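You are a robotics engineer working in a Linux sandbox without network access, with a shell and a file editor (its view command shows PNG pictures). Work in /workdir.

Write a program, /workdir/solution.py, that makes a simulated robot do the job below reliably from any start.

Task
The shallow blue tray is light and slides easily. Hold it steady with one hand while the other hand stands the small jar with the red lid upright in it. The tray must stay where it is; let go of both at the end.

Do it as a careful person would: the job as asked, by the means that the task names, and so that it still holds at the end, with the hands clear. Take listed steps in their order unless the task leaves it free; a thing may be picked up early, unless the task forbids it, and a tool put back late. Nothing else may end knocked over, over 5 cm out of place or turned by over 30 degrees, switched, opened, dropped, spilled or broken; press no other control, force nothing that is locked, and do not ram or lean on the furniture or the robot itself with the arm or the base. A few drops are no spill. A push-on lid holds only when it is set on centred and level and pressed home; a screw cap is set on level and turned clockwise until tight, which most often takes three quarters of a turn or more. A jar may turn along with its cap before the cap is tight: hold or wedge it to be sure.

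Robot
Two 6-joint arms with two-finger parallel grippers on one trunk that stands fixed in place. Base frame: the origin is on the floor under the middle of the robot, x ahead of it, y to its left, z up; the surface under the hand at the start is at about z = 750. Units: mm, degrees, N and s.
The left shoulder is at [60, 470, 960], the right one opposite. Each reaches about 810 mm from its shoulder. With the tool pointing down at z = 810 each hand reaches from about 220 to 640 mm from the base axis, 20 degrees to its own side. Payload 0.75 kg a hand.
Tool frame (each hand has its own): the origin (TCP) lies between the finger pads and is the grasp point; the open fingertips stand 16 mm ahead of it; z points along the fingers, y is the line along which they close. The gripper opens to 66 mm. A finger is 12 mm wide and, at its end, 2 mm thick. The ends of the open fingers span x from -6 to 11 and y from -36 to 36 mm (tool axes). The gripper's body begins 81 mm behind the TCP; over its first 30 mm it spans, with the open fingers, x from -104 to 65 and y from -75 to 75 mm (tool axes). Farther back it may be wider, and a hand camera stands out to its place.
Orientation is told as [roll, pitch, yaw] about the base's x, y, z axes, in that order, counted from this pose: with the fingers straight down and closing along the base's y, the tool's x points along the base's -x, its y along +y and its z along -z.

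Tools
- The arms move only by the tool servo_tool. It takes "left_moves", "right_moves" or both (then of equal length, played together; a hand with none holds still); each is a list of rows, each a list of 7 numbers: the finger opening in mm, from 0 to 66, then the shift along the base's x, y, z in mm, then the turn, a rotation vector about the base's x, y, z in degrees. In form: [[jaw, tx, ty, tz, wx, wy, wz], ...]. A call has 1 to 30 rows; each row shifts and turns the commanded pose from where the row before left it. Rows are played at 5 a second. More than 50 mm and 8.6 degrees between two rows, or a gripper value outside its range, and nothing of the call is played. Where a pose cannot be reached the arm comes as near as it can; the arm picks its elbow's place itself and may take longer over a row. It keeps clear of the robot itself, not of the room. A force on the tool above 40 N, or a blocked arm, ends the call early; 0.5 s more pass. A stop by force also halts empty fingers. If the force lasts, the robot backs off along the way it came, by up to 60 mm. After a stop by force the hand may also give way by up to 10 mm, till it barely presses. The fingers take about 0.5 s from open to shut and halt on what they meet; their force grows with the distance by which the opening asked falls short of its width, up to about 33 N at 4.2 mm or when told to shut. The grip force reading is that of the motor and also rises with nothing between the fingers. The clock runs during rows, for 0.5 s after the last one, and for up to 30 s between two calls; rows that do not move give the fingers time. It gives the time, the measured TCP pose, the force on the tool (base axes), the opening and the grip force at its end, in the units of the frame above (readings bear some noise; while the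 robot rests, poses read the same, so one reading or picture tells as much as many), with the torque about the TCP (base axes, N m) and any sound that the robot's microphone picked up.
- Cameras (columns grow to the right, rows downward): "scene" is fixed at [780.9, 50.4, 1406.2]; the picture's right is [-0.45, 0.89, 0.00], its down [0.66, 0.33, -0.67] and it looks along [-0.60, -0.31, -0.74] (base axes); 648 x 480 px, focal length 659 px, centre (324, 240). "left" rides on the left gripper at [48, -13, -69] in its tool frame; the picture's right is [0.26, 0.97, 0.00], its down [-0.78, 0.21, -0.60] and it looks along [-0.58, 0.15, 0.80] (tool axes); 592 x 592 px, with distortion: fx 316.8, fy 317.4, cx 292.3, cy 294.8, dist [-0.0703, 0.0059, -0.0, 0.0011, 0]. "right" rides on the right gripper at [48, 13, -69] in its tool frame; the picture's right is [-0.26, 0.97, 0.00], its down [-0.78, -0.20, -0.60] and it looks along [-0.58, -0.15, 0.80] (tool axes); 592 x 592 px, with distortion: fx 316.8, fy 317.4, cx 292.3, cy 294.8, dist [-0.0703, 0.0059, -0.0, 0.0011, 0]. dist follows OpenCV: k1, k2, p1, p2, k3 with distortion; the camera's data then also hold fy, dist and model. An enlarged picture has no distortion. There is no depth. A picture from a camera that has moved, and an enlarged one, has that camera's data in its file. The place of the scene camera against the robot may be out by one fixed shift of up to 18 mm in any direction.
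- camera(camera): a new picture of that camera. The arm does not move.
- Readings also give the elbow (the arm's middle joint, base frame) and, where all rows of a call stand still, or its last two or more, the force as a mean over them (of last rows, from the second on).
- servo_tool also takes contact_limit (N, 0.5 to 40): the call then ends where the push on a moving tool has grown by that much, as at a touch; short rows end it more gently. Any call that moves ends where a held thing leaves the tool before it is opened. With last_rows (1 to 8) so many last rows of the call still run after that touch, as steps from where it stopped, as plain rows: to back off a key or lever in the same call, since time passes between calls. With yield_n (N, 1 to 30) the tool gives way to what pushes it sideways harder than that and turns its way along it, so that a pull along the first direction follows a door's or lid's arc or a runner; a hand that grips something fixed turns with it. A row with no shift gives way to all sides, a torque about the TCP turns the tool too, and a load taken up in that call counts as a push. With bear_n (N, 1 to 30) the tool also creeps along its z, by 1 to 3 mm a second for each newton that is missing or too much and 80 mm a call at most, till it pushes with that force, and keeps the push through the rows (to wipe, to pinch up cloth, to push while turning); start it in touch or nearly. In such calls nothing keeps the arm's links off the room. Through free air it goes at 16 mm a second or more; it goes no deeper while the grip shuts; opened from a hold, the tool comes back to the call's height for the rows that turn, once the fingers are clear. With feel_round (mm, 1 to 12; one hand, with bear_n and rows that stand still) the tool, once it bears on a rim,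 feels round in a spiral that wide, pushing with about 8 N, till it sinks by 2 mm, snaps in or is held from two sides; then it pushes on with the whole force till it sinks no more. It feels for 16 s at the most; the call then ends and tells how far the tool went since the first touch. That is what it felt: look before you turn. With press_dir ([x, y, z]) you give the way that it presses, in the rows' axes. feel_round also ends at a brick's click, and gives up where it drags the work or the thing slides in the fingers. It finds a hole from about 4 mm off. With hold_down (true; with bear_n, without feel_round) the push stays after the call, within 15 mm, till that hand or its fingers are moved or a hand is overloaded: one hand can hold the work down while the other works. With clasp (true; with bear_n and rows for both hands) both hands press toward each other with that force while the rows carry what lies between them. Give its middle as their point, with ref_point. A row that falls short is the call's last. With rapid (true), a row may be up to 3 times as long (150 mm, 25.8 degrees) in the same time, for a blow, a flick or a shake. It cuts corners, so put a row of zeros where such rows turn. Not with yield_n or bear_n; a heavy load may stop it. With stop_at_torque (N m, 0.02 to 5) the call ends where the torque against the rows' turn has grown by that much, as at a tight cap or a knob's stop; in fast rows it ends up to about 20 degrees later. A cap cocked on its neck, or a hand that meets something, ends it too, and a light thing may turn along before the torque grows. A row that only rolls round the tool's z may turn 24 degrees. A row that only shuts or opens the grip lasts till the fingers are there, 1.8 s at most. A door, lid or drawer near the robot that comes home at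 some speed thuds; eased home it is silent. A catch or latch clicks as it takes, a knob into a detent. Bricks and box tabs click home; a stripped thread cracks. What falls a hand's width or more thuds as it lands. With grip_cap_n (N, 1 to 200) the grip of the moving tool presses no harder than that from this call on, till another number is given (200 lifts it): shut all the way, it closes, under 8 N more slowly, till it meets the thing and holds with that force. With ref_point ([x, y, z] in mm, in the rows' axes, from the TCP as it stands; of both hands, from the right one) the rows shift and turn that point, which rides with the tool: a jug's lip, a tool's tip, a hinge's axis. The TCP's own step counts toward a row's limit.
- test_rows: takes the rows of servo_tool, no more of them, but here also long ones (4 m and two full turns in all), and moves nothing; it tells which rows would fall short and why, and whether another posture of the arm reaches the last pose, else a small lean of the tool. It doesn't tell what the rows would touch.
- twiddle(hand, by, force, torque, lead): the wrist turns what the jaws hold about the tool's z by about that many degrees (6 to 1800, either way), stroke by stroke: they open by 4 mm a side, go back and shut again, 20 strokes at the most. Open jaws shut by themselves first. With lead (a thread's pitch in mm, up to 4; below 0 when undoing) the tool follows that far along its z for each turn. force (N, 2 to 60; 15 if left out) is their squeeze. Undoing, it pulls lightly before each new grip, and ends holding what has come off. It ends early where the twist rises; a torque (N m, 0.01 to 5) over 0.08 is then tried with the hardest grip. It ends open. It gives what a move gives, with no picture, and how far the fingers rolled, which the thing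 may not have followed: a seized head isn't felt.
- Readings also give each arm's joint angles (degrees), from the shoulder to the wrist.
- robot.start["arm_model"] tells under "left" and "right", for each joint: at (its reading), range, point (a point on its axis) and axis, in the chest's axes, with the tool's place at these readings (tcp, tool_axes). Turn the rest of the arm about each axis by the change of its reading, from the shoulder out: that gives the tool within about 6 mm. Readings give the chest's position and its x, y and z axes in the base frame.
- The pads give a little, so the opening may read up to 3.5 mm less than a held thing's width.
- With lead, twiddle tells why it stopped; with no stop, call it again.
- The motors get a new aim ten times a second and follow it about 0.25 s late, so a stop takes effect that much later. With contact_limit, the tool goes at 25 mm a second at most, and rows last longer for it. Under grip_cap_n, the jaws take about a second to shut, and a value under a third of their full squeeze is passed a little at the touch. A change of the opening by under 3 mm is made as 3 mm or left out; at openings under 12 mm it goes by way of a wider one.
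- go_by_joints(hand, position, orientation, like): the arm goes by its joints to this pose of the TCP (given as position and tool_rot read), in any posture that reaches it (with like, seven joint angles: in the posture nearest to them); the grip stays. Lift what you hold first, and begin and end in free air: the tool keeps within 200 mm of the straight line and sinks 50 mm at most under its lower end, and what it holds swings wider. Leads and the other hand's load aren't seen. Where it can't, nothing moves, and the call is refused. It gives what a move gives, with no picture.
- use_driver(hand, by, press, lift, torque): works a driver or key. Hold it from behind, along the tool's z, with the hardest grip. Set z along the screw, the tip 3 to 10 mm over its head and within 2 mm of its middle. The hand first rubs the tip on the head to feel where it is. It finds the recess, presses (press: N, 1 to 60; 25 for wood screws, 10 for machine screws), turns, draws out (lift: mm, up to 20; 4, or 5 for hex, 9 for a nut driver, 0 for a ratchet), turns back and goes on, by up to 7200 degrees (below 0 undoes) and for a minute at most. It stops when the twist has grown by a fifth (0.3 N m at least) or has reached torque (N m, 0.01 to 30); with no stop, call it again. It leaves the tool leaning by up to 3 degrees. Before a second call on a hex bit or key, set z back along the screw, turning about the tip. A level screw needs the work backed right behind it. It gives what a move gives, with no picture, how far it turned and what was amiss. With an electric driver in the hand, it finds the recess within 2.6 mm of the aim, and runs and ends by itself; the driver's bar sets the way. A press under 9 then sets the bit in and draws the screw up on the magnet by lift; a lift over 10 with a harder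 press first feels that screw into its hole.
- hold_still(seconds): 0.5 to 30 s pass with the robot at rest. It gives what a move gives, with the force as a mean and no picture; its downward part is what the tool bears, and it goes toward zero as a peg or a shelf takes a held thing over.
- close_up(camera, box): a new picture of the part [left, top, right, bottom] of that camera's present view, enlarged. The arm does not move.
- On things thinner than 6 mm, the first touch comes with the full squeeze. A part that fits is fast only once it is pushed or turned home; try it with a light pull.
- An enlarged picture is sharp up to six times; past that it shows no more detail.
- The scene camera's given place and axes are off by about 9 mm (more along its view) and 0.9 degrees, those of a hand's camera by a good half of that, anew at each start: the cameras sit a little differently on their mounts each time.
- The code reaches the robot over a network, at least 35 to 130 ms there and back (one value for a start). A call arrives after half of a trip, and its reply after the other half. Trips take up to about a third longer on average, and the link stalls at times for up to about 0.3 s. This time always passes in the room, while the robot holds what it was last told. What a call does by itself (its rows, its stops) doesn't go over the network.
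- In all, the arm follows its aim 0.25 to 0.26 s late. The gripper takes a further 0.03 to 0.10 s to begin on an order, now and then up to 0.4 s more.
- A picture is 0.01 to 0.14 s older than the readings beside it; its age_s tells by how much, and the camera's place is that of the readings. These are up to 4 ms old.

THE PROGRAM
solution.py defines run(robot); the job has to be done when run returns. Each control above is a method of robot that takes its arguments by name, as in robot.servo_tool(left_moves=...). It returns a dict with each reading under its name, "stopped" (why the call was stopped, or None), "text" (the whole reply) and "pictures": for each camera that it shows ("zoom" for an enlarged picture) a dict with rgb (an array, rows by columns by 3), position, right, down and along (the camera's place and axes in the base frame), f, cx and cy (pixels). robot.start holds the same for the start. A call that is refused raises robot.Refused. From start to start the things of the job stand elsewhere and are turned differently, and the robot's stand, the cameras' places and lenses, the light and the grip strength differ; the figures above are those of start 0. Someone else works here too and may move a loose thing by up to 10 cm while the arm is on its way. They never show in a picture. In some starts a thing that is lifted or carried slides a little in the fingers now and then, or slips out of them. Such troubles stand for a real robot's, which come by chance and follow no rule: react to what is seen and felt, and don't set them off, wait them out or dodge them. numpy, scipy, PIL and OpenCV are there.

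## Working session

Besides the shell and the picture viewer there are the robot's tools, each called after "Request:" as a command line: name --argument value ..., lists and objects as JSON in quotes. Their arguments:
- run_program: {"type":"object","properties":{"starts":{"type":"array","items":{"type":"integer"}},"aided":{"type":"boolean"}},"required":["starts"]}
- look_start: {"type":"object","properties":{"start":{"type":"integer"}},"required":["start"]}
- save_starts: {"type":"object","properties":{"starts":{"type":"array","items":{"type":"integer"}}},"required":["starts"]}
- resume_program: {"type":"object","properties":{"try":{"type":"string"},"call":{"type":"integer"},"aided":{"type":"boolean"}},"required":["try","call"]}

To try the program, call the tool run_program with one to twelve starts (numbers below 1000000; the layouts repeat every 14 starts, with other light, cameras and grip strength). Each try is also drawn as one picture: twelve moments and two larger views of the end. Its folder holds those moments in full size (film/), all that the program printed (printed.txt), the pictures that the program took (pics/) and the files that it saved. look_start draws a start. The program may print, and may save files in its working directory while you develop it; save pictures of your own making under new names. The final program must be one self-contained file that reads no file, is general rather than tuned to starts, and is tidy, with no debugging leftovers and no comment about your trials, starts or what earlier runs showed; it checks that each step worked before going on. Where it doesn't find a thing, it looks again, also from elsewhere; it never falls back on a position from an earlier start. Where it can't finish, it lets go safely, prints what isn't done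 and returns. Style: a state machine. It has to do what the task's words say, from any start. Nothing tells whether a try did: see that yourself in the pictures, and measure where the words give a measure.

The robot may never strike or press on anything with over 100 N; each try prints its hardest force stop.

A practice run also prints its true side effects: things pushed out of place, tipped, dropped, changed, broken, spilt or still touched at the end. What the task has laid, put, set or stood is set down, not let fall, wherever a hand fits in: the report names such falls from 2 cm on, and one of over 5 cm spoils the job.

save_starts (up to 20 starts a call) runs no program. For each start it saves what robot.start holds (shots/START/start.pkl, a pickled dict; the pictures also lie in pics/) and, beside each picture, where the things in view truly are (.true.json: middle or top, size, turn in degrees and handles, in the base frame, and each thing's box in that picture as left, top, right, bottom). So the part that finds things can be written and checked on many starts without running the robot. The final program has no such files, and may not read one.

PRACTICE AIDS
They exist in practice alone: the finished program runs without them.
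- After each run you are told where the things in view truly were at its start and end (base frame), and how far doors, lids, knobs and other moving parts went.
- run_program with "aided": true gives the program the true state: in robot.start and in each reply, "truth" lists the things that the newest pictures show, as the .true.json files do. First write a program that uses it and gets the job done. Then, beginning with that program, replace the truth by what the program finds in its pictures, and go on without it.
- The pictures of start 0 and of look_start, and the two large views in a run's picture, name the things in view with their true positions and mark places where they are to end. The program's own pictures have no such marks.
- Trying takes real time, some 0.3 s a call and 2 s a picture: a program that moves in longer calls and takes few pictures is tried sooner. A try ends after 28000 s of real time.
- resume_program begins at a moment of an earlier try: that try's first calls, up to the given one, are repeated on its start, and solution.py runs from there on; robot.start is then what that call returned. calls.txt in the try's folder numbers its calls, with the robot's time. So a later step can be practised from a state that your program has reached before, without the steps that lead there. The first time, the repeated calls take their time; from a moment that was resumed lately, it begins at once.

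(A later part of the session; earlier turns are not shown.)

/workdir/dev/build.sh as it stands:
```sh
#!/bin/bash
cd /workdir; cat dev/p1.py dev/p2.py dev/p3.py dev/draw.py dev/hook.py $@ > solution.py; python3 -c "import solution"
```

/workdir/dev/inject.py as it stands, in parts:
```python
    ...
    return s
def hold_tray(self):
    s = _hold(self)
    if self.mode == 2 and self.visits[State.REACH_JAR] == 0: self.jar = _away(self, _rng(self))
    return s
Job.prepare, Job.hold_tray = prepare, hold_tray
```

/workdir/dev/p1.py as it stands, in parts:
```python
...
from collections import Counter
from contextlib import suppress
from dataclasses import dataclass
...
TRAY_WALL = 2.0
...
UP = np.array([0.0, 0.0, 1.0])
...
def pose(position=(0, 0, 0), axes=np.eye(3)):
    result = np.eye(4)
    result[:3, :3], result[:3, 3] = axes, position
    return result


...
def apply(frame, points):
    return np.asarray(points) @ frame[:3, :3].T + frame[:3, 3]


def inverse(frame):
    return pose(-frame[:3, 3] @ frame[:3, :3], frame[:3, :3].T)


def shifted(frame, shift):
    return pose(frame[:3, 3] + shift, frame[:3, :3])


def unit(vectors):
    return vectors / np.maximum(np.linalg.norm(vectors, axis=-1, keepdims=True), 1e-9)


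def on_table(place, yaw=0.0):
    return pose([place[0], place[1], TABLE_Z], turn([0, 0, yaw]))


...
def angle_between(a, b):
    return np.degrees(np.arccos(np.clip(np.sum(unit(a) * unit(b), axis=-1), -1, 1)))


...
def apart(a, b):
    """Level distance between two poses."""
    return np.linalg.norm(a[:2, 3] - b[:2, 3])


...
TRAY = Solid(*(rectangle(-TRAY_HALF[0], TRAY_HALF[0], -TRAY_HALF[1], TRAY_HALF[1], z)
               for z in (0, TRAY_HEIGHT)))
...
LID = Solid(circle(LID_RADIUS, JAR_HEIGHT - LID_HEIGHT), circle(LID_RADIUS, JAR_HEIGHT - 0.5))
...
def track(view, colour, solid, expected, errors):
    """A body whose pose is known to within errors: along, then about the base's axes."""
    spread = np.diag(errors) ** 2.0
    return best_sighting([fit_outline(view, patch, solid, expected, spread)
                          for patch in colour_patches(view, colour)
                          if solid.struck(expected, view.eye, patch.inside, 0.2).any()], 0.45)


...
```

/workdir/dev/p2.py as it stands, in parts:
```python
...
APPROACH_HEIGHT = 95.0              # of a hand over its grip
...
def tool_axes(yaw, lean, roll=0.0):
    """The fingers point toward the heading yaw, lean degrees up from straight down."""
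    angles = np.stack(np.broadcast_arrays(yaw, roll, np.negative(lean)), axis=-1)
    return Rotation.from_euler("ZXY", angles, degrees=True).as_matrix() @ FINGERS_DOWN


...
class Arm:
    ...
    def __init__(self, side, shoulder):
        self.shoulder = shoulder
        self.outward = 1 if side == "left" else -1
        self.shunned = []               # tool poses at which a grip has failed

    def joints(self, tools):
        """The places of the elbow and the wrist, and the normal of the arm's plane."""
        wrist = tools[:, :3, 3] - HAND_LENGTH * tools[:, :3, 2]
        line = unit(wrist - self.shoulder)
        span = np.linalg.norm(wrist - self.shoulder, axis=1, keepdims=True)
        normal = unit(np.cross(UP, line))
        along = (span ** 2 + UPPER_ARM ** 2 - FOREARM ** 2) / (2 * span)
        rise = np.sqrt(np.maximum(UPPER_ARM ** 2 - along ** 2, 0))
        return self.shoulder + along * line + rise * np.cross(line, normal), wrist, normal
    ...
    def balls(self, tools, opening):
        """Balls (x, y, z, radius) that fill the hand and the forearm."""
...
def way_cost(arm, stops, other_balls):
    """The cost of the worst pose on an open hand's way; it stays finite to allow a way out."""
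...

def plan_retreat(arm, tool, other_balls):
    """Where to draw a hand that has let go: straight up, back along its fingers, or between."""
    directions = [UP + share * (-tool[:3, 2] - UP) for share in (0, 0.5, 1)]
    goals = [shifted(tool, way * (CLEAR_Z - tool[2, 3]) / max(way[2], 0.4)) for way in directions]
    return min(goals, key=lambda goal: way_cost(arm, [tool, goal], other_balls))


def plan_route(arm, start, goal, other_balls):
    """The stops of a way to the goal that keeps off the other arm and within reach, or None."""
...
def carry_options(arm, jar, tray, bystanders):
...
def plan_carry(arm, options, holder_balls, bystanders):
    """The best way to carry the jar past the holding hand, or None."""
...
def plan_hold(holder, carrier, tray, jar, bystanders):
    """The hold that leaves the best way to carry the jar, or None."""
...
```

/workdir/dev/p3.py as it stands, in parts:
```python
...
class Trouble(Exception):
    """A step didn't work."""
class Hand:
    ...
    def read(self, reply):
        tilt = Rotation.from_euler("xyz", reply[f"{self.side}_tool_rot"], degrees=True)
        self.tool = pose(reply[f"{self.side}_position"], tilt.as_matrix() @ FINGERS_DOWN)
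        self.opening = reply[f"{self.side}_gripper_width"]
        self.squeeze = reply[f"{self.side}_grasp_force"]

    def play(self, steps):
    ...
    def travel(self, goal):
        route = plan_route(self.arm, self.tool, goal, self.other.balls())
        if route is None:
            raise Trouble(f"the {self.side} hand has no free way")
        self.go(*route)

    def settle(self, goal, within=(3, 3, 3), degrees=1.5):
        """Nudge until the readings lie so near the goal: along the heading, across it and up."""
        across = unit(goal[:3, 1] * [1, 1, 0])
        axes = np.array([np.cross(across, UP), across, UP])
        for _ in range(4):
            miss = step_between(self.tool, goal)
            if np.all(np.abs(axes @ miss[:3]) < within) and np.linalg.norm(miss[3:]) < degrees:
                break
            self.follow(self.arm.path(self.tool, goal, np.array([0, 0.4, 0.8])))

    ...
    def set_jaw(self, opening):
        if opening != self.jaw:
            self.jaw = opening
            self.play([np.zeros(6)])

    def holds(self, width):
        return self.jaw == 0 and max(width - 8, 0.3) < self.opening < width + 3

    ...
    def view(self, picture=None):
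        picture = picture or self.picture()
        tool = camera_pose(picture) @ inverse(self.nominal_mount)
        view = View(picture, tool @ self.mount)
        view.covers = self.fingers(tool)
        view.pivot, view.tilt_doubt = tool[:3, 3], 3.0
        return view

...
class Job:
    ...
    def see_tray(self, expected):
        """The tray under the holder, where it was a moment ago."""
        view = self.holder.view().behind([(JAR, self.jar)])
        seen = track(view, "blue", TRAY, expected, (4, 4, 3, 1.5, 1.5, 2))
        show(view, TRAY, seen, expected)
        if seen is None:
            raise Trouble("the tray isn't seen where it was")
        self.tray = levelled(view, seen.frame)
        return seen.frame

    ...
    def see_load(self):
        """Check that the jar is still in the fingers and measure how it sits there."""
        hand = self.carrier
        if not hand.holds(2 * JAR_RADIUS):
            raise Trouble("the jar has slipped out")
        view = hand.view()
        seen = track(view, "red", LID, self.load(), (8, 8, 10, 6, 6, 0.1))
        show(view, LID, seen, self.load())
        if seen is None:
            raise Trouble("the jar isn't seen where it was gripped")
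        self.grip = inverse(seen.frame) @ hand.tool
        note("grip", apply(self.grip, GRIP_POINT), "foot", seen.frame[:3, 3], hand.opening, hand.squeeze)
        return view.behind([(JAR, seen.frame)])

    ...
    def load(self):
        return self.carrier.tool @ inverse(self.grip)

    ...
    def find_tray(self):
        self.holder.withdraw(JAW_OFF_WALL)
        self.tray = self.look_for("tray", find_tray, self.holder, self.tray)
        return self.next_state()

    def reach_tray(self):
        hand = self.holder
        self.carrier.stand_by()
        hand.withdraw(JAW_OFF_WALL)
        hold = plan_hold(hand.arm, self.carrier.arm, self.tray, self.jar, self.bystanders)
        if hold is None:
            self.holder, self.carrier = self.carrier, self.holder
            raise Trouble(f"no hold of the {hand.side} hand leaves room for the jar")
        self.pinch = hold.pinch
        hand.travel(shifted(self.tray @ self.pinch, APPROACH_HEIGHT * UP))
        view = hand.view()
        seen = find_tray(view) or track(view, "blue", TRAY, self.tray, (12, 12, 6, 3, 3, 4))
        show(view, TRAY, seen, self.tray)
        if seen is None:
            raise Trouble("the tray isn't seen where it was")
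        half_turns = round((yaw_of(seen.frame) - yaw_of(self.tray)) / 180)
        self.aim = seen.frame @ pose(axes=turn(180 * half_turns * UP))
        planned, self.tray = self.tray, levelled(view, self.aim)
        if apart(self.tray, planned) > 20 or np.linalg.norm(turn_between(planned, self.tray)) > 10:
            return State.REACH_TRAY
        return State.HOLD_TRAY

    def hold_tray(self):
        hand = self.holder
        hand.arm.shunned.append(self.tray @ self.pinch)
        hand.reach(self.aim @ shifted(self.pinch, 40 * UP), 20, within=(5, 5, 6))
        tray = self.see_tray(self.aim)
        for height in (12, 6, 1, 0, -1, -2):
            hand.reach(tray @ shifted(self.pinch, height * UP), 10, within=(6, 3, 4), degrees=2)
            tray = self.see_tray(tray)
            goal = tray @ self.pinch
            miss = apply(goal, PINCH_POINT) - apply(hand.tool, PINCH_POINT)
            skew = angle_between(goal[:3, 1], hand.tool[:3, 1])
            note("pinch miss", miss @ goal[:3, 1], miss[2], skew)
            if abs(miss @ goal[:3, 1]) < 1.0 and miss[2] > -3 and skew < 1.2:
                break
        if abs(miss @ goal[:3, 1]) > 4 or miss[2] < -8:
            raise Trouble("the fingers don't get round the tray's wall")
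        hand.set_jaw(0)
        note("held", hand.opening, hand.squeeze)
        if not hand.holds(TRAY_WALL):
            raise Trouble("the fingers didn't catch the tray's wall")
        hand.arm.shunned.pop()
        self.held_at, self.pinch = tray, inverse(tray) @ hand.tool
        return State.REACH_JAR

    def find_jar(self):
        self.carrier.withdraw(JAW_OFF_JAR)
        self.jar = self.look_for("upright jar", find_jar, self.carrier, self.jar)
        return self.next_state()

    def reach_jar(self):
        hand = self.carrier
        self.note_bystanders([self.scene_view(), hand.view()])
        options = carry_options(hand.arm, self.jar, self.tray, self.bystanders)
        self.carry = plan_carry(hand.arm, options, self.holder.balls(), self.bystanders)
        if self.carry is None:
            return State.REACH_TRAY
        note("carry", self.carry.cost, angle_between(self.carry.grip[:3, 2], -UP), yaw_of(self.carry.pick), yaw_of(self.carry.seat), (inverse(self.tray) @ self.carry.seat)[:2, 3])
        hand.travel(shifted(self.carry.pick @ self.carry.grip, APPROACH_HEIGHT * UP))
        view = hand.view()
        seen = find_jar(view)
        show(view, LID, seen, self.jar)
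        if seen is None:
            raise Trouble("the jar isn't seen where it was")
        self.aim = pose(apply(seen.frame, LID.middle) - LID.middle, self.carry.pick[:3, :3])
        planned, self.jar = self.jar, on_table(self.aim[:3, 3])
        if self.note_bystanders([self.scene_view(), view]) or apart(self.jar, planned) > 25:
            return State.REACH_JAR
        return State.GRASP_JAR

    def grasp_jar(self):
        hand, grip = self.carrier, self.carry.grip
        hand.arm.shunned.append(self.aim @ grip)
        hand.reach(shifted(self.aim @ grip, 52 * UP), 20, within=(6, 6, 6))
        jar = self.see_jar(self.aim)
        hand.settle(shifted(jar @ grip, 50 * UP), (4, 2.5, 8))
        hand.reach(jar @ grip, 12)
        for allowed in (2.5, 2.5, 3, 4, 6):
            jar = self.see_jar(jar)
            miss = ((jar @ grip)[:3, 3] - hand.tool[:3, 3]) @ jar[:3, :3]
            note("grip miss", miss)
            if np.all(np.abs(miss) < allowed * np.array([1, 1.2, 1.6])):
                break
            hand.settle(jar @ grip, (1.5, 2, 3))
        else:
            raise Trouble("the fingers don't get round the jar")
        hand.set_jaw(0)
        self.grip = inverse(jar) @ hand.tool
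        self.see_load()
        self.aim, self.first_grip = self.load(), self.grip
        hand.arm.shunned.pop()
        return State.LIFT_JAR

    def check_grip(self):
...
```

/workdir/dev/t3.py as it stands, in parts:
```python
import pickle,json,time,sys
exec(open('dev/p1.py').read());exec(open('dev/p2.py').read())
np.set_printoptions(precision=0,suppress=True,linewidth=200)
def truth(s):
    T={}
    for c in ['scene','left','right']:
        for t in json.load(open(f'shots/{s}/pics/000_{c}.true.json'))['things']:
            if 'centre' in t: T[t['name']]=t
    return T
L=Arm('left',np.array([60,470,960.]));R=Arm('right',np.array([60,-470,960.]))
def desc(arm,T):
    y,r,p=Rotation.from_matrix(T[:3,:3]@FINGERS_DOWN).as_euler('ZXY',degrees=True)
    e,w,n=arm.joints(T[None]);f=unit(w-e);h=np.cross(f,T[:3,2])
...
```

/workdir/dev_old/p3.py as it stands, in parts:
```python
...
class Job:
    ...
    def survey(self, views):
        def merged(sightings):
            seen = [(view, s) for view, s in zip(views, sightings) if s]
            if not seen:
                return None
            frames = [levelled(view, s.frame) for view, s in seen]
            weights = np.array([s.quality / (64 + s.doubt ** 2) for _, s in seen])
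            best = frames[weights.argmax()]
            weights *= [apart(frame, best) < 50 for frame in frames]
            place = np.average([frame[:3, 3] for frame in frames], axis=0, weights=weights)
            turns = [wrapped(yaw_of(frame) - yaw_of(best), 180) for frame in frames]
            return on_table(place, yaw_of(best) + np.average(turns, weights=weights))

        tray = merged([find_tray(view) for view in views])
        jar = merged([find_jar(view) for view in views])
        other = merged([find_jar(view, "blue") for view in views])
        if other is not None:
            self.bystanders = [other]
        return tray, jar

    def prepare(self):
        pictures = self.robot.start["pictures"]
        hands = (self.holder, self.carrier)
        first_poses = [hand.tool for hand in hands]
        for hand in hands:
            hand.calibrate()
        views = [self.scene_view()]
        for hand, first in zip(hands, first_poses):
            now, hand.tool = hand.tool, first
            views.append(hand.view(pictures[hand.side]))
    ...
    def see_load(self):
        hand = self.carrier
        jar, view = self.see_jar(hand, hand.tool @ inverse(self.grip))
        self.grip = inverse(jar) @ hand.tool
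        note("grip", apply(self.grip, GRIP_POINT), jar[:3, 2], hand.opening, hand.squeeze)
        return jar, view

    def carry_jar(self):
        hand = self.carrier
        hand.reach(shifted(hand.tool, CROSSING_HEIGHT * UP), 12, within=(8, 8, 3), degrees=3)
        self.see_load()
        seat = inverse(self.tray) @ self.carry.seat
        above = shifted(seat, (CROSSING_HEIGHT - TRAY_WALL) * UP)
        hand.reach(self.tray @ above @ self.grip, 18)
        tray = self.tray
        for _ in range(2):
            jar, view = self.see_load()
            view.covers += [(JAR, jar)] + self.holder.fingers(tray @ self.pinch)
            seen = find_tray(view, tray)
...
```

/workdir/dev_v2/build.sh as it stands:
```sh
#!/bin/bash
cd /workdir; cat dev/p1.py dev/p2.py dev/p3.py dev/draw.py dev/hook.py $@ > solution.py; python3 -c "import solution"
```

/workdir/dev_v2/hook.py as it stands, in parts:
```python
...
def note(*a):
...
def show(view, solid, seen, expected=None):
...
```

```bash
cd /workdir; cp -r dev dev_v3; python3 - <<'EOF'
import re
p='dev/p2.py'; s=open(p).read()
s=s.replace('''        self.shunned = []               # tool poses at which a grip has failed

''','''        self.shunned = []               # tool poses at which a grip has failed

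    @contextmanager
    def attempt(self, tool):
        """If the block fails, later plans avoid this pose of the tool."""
        self.shunned.append(tool)
        yield
        self.shunned.pop()

''')
s=s.replace('''def plan_retreat(arm''','''def plan_approach(arm, mount, tool, target, other_balls):
    """A pose over a grip, drawn back until the camera has the target well in view."""
    def cost(lookout):
        camera = lookout @ mount
        aside = angle_between(target - camera[:3, 3], camera[:3, 2])
        return max(aside - 22, 0) ** 2 / 400 + way_cost(arm, [over, lookout], other_balls)

    over = shifted(tool, APPROACH_HEIGHT * UP)
    back = unit(np.cross(UP, tool[:3, 1]))
    return min((shifted(over, distance * back) for distance in (0, 20, 40, 60, 80)), key=cost)


def plan_retreat(arm''')
open(p,'w').write(s)
p='dev/p1.py'; s=open(p).read()
s=s.replace('from contextlib import suppress','from contextlib import contextmanager, suppress')
open(p,'w').write(s)
EOF
cat > dev/t14.py <<'EOF'
import sys
__name__='x';exec(open('dev/t3.py').read())
def mount(sg): return pose([48,-13*sg,-69],Rotation.from_matrix(np.c_[[.26*sg,.97,0],[-.78,.21*sg,-.6],[-.58,.15*sg,.8]]).as_matrix())
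ML,MR=mount(1),mount(-1)
def sb(arm,lean): return pose([400 + lean, 250 * arm.outward, 980 + 1.6 * lean], tool_axes(0, lean))
def aside(t,m,p): c=t@m; return angle_between(p-c[:3,3],c[:3,2])
def one(s,k):
    rng=np.random.default_rng(100*s+k);T=truth(s)
    tray=on_table(T['blue motor tray']['centre'][:2]+rng.normal(0,14,2)*(k>0),T['blue motor tray']['yaw']+rng.normal(0,3));jar=on_table(T['M3 parts jar']['centre'][:2]+rng.normal(0,12,2)*(k>0));by=[on_table(T['M2 parts jar']['centre'][:2]+rng.normal(0,8,2))]
    h=plan_hold(L,R,tray,jar,by)
    if h is None: return 'H'
    rb=R.balls(sb(R,10)[None],66)[0];tg=apply(tray,TRAY.middle);g=tray@h.pinch
    a=plan_approach(L,ML,g,tg,rb);r=plan_route(L,sb(L,62),a,rb)
    out='%s back%3.0f as %2.0f>%2.0f route %s %.1f'%(desc(L,g),apart(a,g),aside(shifted(g,95*UP),ML,tg),aside(a,ML,tg),r and len(r),way_cost(L,[sb(L,62)]+(r or [a]),rb))
    hb=L.balls(g[None],0)[0]
    c=plan_carry(R,carry_options(R,jar,tray,by),hb,by);g=c.pick@c.grip;tg=apply(jar,LID.middle)
    a=plan_approach(R,MR,g,tg,hb);r=plan_route(R,sb(R,10),a,hb)
    return out+' | %s back%3.0f as %2.0f>%2.0f route %s %.1f'%(desc(R,g)[:16],apart(a,g),aside(shifted(g,95*UP),MR,tg),aside(a,MR,tg),r and len(r),way_cost(R,[sb(R,10)]+(r or [a]),hb))
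for s in map(int,sys.argv[2:]):
    for k in range(int(sys.argv[1])): print('%2d'%s,one(s,k),flush=True)
EOF
nproc; export OMP_NUM_THREADS=1 OPENBLAS_NUM_THREADS=1; seq 0 13 | xargs -P 4 -n 1 python3 dev/t14.py 3 | sort -n -s -k1,1
```

```text
2
 0 yaw  79 lean-30 d524 b 46 s 35 r102 back  0 as 23>23 route 2 0.4 | yaw  70 lean 30  back 40 as 34>22 route 1 0.1
 0 yaw  78 lean-30 d520 b 47 s 36 r100 back  0 as 23>23 route 2 0.3 | yaw 130 lean 30  back 40 as 34>22 route 1 0.1
 0 yaw  76 lean-30 d536 b 50 s 34 r101 back  0 as 23>23 route 2 0.4 | yaw 110 lean 30  back 40 as 34>22 route 1 0.1
 1 yaw  53 lean-30 d340 b 46 s 43 r 46 back  0 as 23>23 route 2 0.3 | yaw  -0 lean 38  back 60 as 38>22 route 1 0.2
 1 yaw  53 lean-30 d434 b 53 s 38 r 60 back  0 as 17>17 route 2 0.3 | yaw -30 lean 30  back 40 as 34>22 route 1 0.2
 1 yaw  54 lean-30 d334 b 47 s 41 r 43 back  0 as 23>23 route 2 0.3 | yaw -10 lean 45  back 80 as 41>23 route 1 0.2
 2 yaw  95 lean-30 d578 b 55 s 28 r115 back  0 as 16>16 route 1 0.7 | yaw  60 lean 30  back 40 as 34>22 route 1 0.2
 2 yaw -89 lean 45 d490 b 38 s 66 r103 back 80 as 44>27 route 2 0.3 | yaw  80 lean 50  back 80 as 43>26 route 1 0.2
 2 yaw -86 lean 45 d588 b 54 s 47 r 79 back 80 as 50>34 route 2 0.3 | yaw -10 lean 38  back 60 as 38>22 route 1 0.2
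 3 yaw-107 lean 30 d495 b 53 s 37 r100 back 80 as 43>27 route 1 0.5 | yaw  -0 lean 50  back 80 as 43>26 route 1 0.2
 3 yaw-113 lean 30 d523 b 59 s 35 r 99 back 80 as 43>27 route 1 0.5 | yaw -10 lean 50  back 80 as 43>26 route 1 0.2
 3 yaw-114 lean 30 d515 b 59 s 35 r102 back 80 as 43>27 route 1 0.5 | yaw -10 lean 50  back 80 as 43>26 route 1 0.2
 4 yaw  94 lean-30 d564 b 42 s 19 r143 back  0 as 25>25 route 1 0.8 | yaw 130 lean 30  back 40 as 34>22 route 1 0.1
 4 yaw  92 lean-30 d556 b 41 s 21 r139 back  0 as 25>25 route 1 0.8 | yaw 130 lean 30  back 40 as 34>22 route 1 0.1
 4 yaw -97 lean 45 d553 b 37 s 52 r 78 back 80 as 44>27 route 2 0.4 | yaw -70 lean-25  back  0 as  8> 8 route 1 0.1
 5 yaw  69 lean-20 d448 b 49 s 27 r 80 back  0 as 21>21 route 1 0.3 | yaw  -0 lean 50  back 80 as 43>26 route 1 0.2
 5 yaw  69 lean-20 d432 b 47 s 28 r 79 back  0 as 21>21 route 1 0.3 | yaw  -0 lean 50  back 80 as 43>26 route 1 0.2
 5 yaw  69 lean-20 d451 b 49 s 27 r 80 back  0 as 21>21 route 1 0.3 | yaw -10 lean 50  back 80 as 43>26 route 1 0.2
 6 yaw  88 lean-30 d434 b 26 s 43 r107 back  0 as 25>25 route 2 0.4 | yaw 130 lean 30  back 40 as 34>22 route 1 0.2
 6 yaw   2 lean 45 d463 b 50 s 62 r118 back 80 as 42>28 route 1 0.3 | yaw -70 lean-25  back  0 as  8> 8 route 1 0.2
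 6 yaw  86 lean-30 d439 b 28 s 43 r105 back  0 as 25>25 route 2 0.4 | yaw 130 lean 30  back 40 as 34>22 route 1 0.2
 7 yaw  39 lean-20 d559 b 74 s 20 r 70 back 20 as 27>23 route 1 0.3 | yaw 130 lean 30  back 40 as 34>22 route 1 0.2
 7 yaw -51 lean 30 d497 b 25 s 12 r 20 back 80 as 43>27 route 1 0.3 | yaw  80 lean 45  back 80 as 41>23 route 1 0.1
 7 yaw  41 lean-20 d554 b 71 s 21 r 73 back 20 as 27>23 route 1 0.3 | yaw  80 lean 30  back 40 as 34>22 route 1 0.1
 8 yaw -35 lean 38 d549 b 26 s 14 r 21 back 80 as 46>31 route 1 0.3 | yaw  70 lean 45  back 80 as 41>23 route 1 0.1
 8 yaw -30 lean 38 d544 b 27 s 25 r 36 back 80 as 46>31 route 1 0.3 | yaw -70 lean-25  back  0 as  8> 8 route 1 0.1
 8 yaw -34 lean 38 d554 b 28 s 19 r 28 back 80 as 46>31 route 1 0.3 | yaw -70 lean-25  back  0 as  8> 8 route 1 0.1
 9 yaw-148 lean 30 d518 b 78 s 24 r136 back 40 as 30>21 route 1 0.5 | yaw  -0 lean 55  back 80 as 46>28 route 1 0.3
 9 yaw -61 lean 30 d423 b 25 s 45 r 75 back 80 as 43>27 route 2 0.2 | yaw  10 lean 45  back 80 as 41>23 route 1 0.3
 9 yaw-148 lean 30 d521 b 79 s 24 r136 back 40 as 30>21 route 1 0.5 | yaw  -0 lean 55  back 80 as 46>28 route 1 0.3
10 yaw 108 lean-20 d494 b 39 s 17 r136 back  0 as 21>21 route 1 0.4 | yaw 130 lean 30  back 40 as 34>22 route 1 0.2
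10 yaw 100 lean-20 d520 b 46 s 19 r126 back  0 as 21>21 route 1 0.4 | yaw -30 lean 30  back 40 as 34>22 route 1 0.1
10 yaw 107 lean-30 d484 b 30 s 34 r120 back  0 as 17>17 route 2 0.4 | yaw  70 lean 30  back 40 as 34>22 route 1 0.1
11 yaw  49 lean-30 d405 b 56 s 34 r 47 back 20 as 25>24 route 2 0.3 | yaw -30 lean 55  back 80 as 46>28 route 1 0.2
11 yaw  43 lean-30 d429 b 61 s 32 r 46 back 20 as 25>24 route 2 0.2 | yaw  80 lean 50  back 80 as 43>26 route 1 0.2
11 yaw-138 lean 30 d422 b 62 s 30 r137 back 60 as 37>23 route 2 0.3 | yaw -30 lean 55  back 80 as 46>28 route 1 0.2
12 yaw 114 lean-20 d404 b 30 s 27 r118 back  0 as 21>21 route 1 0.3 | yaw  20 lean 50  back 80 as 43>26 route 1 0.3
12 yaw 116 lean-20 d418 b 31 s 24 r123 back  0 as 21>21 route 1 0.3 | yaw  80 lean 50  back 80 as 43>26 route 1 0.3
12 yaw 119 lean-20 d409 b 28 s 24 r127 back  0 as 21>21 route 1 0.4 | yaw  30 lean 50  back 80 as 43>26 route 1 0.3
13 yaw 122 lean-30 d454 b 22 s 31 r131 back  0 as 16>16 route 1 0.7 | yaw 120 lean 30  back 40 as 34>22 route 1 0.2
13 yaw 118 lean-30 d473 b 26 s 31 r129 back  0 as 16>16 route 1 0.7 | yaw  70 lean 30  back 40 as 34>22 route 1 0.1
13 yaw 123 lean-30 d440 b 20 s 33 r129 back  0 as 16>16 route 1 0.7 | yaw  80 lean 30  back 40 as 34>22 route 1 0.2
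```

```bash
cd /workdir; python3 - <<'EOF'
p='dev/p3.py'; s=open(p).read()
def rep(a,b):
    global s
    assert s.count(a)==1,a
    s=s.replace(a,b)
rep('''    def settle(self, goal, within''','''    def approach(self, grip, target):
        """Go to where a grip begins, and look."""
        self.travel(plan_approach(self.arm, self.mount, grip, target, self.other.balls()))
        return self.view()

    def settle(self, goal, within''')
rep('''        hand.travel(shifted(self.tray @ self.pinch, APPROACH_HEIGHT * UP))
        view = hand.view()
        seen = find_tray(view) or track(view, "blue", TRAY, self.tray, (12, 12, 6, 3, 3, 4))
        show(view, TRAY, seen, self.tray)
        if seen is None:
            raise Trouble("the tray isn't seen where it was")
''','''        with hand.arm.attempt(self.tray @ self.pinch):
            view = hand.approach(self.tray @ self.pinch, apply(self.tray, TRAY.middle))
            seen = find_tray(view) or track(view, "blue", TRAY, self.tray, (12, 12, 6, 3, 3, 4))
            show(view, TRAY, seen, self.tray)
            if seen is None:
                raise Trouble("the tray isn't seen where it was")
''')
rep('''    def hold_tray(self):
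        hand = self.holder
        hand.arm.shunned.append(self.tray @ self.pinch)
''','''    def straddle_wall(self):
        """Bring the holder's open fingers round the wall; return the tray as seen from there."""
        hand = self.holder
''')
rep('''        hand.set_jaw(0)
        note("held", hand.opening, hand.squeeze)
        if not hand.holds(TRAY_WALL):
            raise Trouble("the fingers didn't catch the tray's wall")
        hand.arm.shunned.pop()
''','''        return tray

    def hold_tray(self):
        hand = self.holder
        with hand.arm.attempt(self.tray @ self.pinch):
            tray = self.straddle_wall()
            hand.set_jaw(0)
            note("held", hand.opening)
            if not hand.holds(TRAY_WALL):
                raise Trouble("the fingers didn't catch the tray's wall")
''')
rep('''        hand.travel(shifted(self.carry.pick @ self.carry.grip, APPROACH_HEIGHT * UP))
        view = hand.view()
        seen = find_jar(view)
        show(view, LID, seen, self.jar)
        if seen is None:
            raise Trouble("the jar isn't seen where it was")
''','''        with hand.arm.attempt(self.carry.pick @ self.carry.grip):
            view = hand.approach(self.carry.pick @ self.carry.grip, apply(self.jar, LID.middle))
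            seen = find_jar(view)
            show(view, LID, seen, self.jar)
            if seen is None:
                raise Trouble("the jar isn't seen where it was")
''')
rep('''    def grasp_jar(self):
        hand, grip = self.carrier, self.carry.grip
        hand.arm.shunned.append(self.aim @ grip)
''','''    def straddle_jar(self):
        """Bring the carrier's open fingers round the jar; return the jar as seen from there."""
        hand, grip = self.carrier, self.carry.grip
''')
rep('''                break
            hand.settle(jar @ grip, (1.5, 2, 3))
        else:
            raise Trouble("the fingers don't get round the jar")
        hand.set_jaw(0)
        self.grip = inverse(jar) @ hand.tool
        self.see_load()
        self.aim, self.first_grip = self.load(), self.grip
        hand.arm.shunned.pop()
''','''                return jar
            hand.settle(jar @ grip, (1.5, 2, 3))
        raise Trouble("the fingers don't get round the jar")

    def grasp_jar(self):
        hand = self.carrier
        with hand.arm.attempt(self.aim @ self.carry.grip):
            jar = self.straddle_jar()
            hand.set_jaw(0)
            self.grip = inverse(jar) @ hand.tool
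            self.see_load()
        self.aim, self.first_grip = self.load(), self.grip
''')
rep('''        self.squeeze = reply[f"{self.side}_grasp_force"]
''','')
rep(', hand.opening, hand.squeeze)',', hand.opening)')
rep('expected, (4, 4, 3, 1.5, 1.5, 2))','expected, (5, 5, 4, 1.5, 1.5, 2))')
open(p,'w').write(s)
EOF
bash dev/build.sh dev/inject.py
```

```text
(no output)
```

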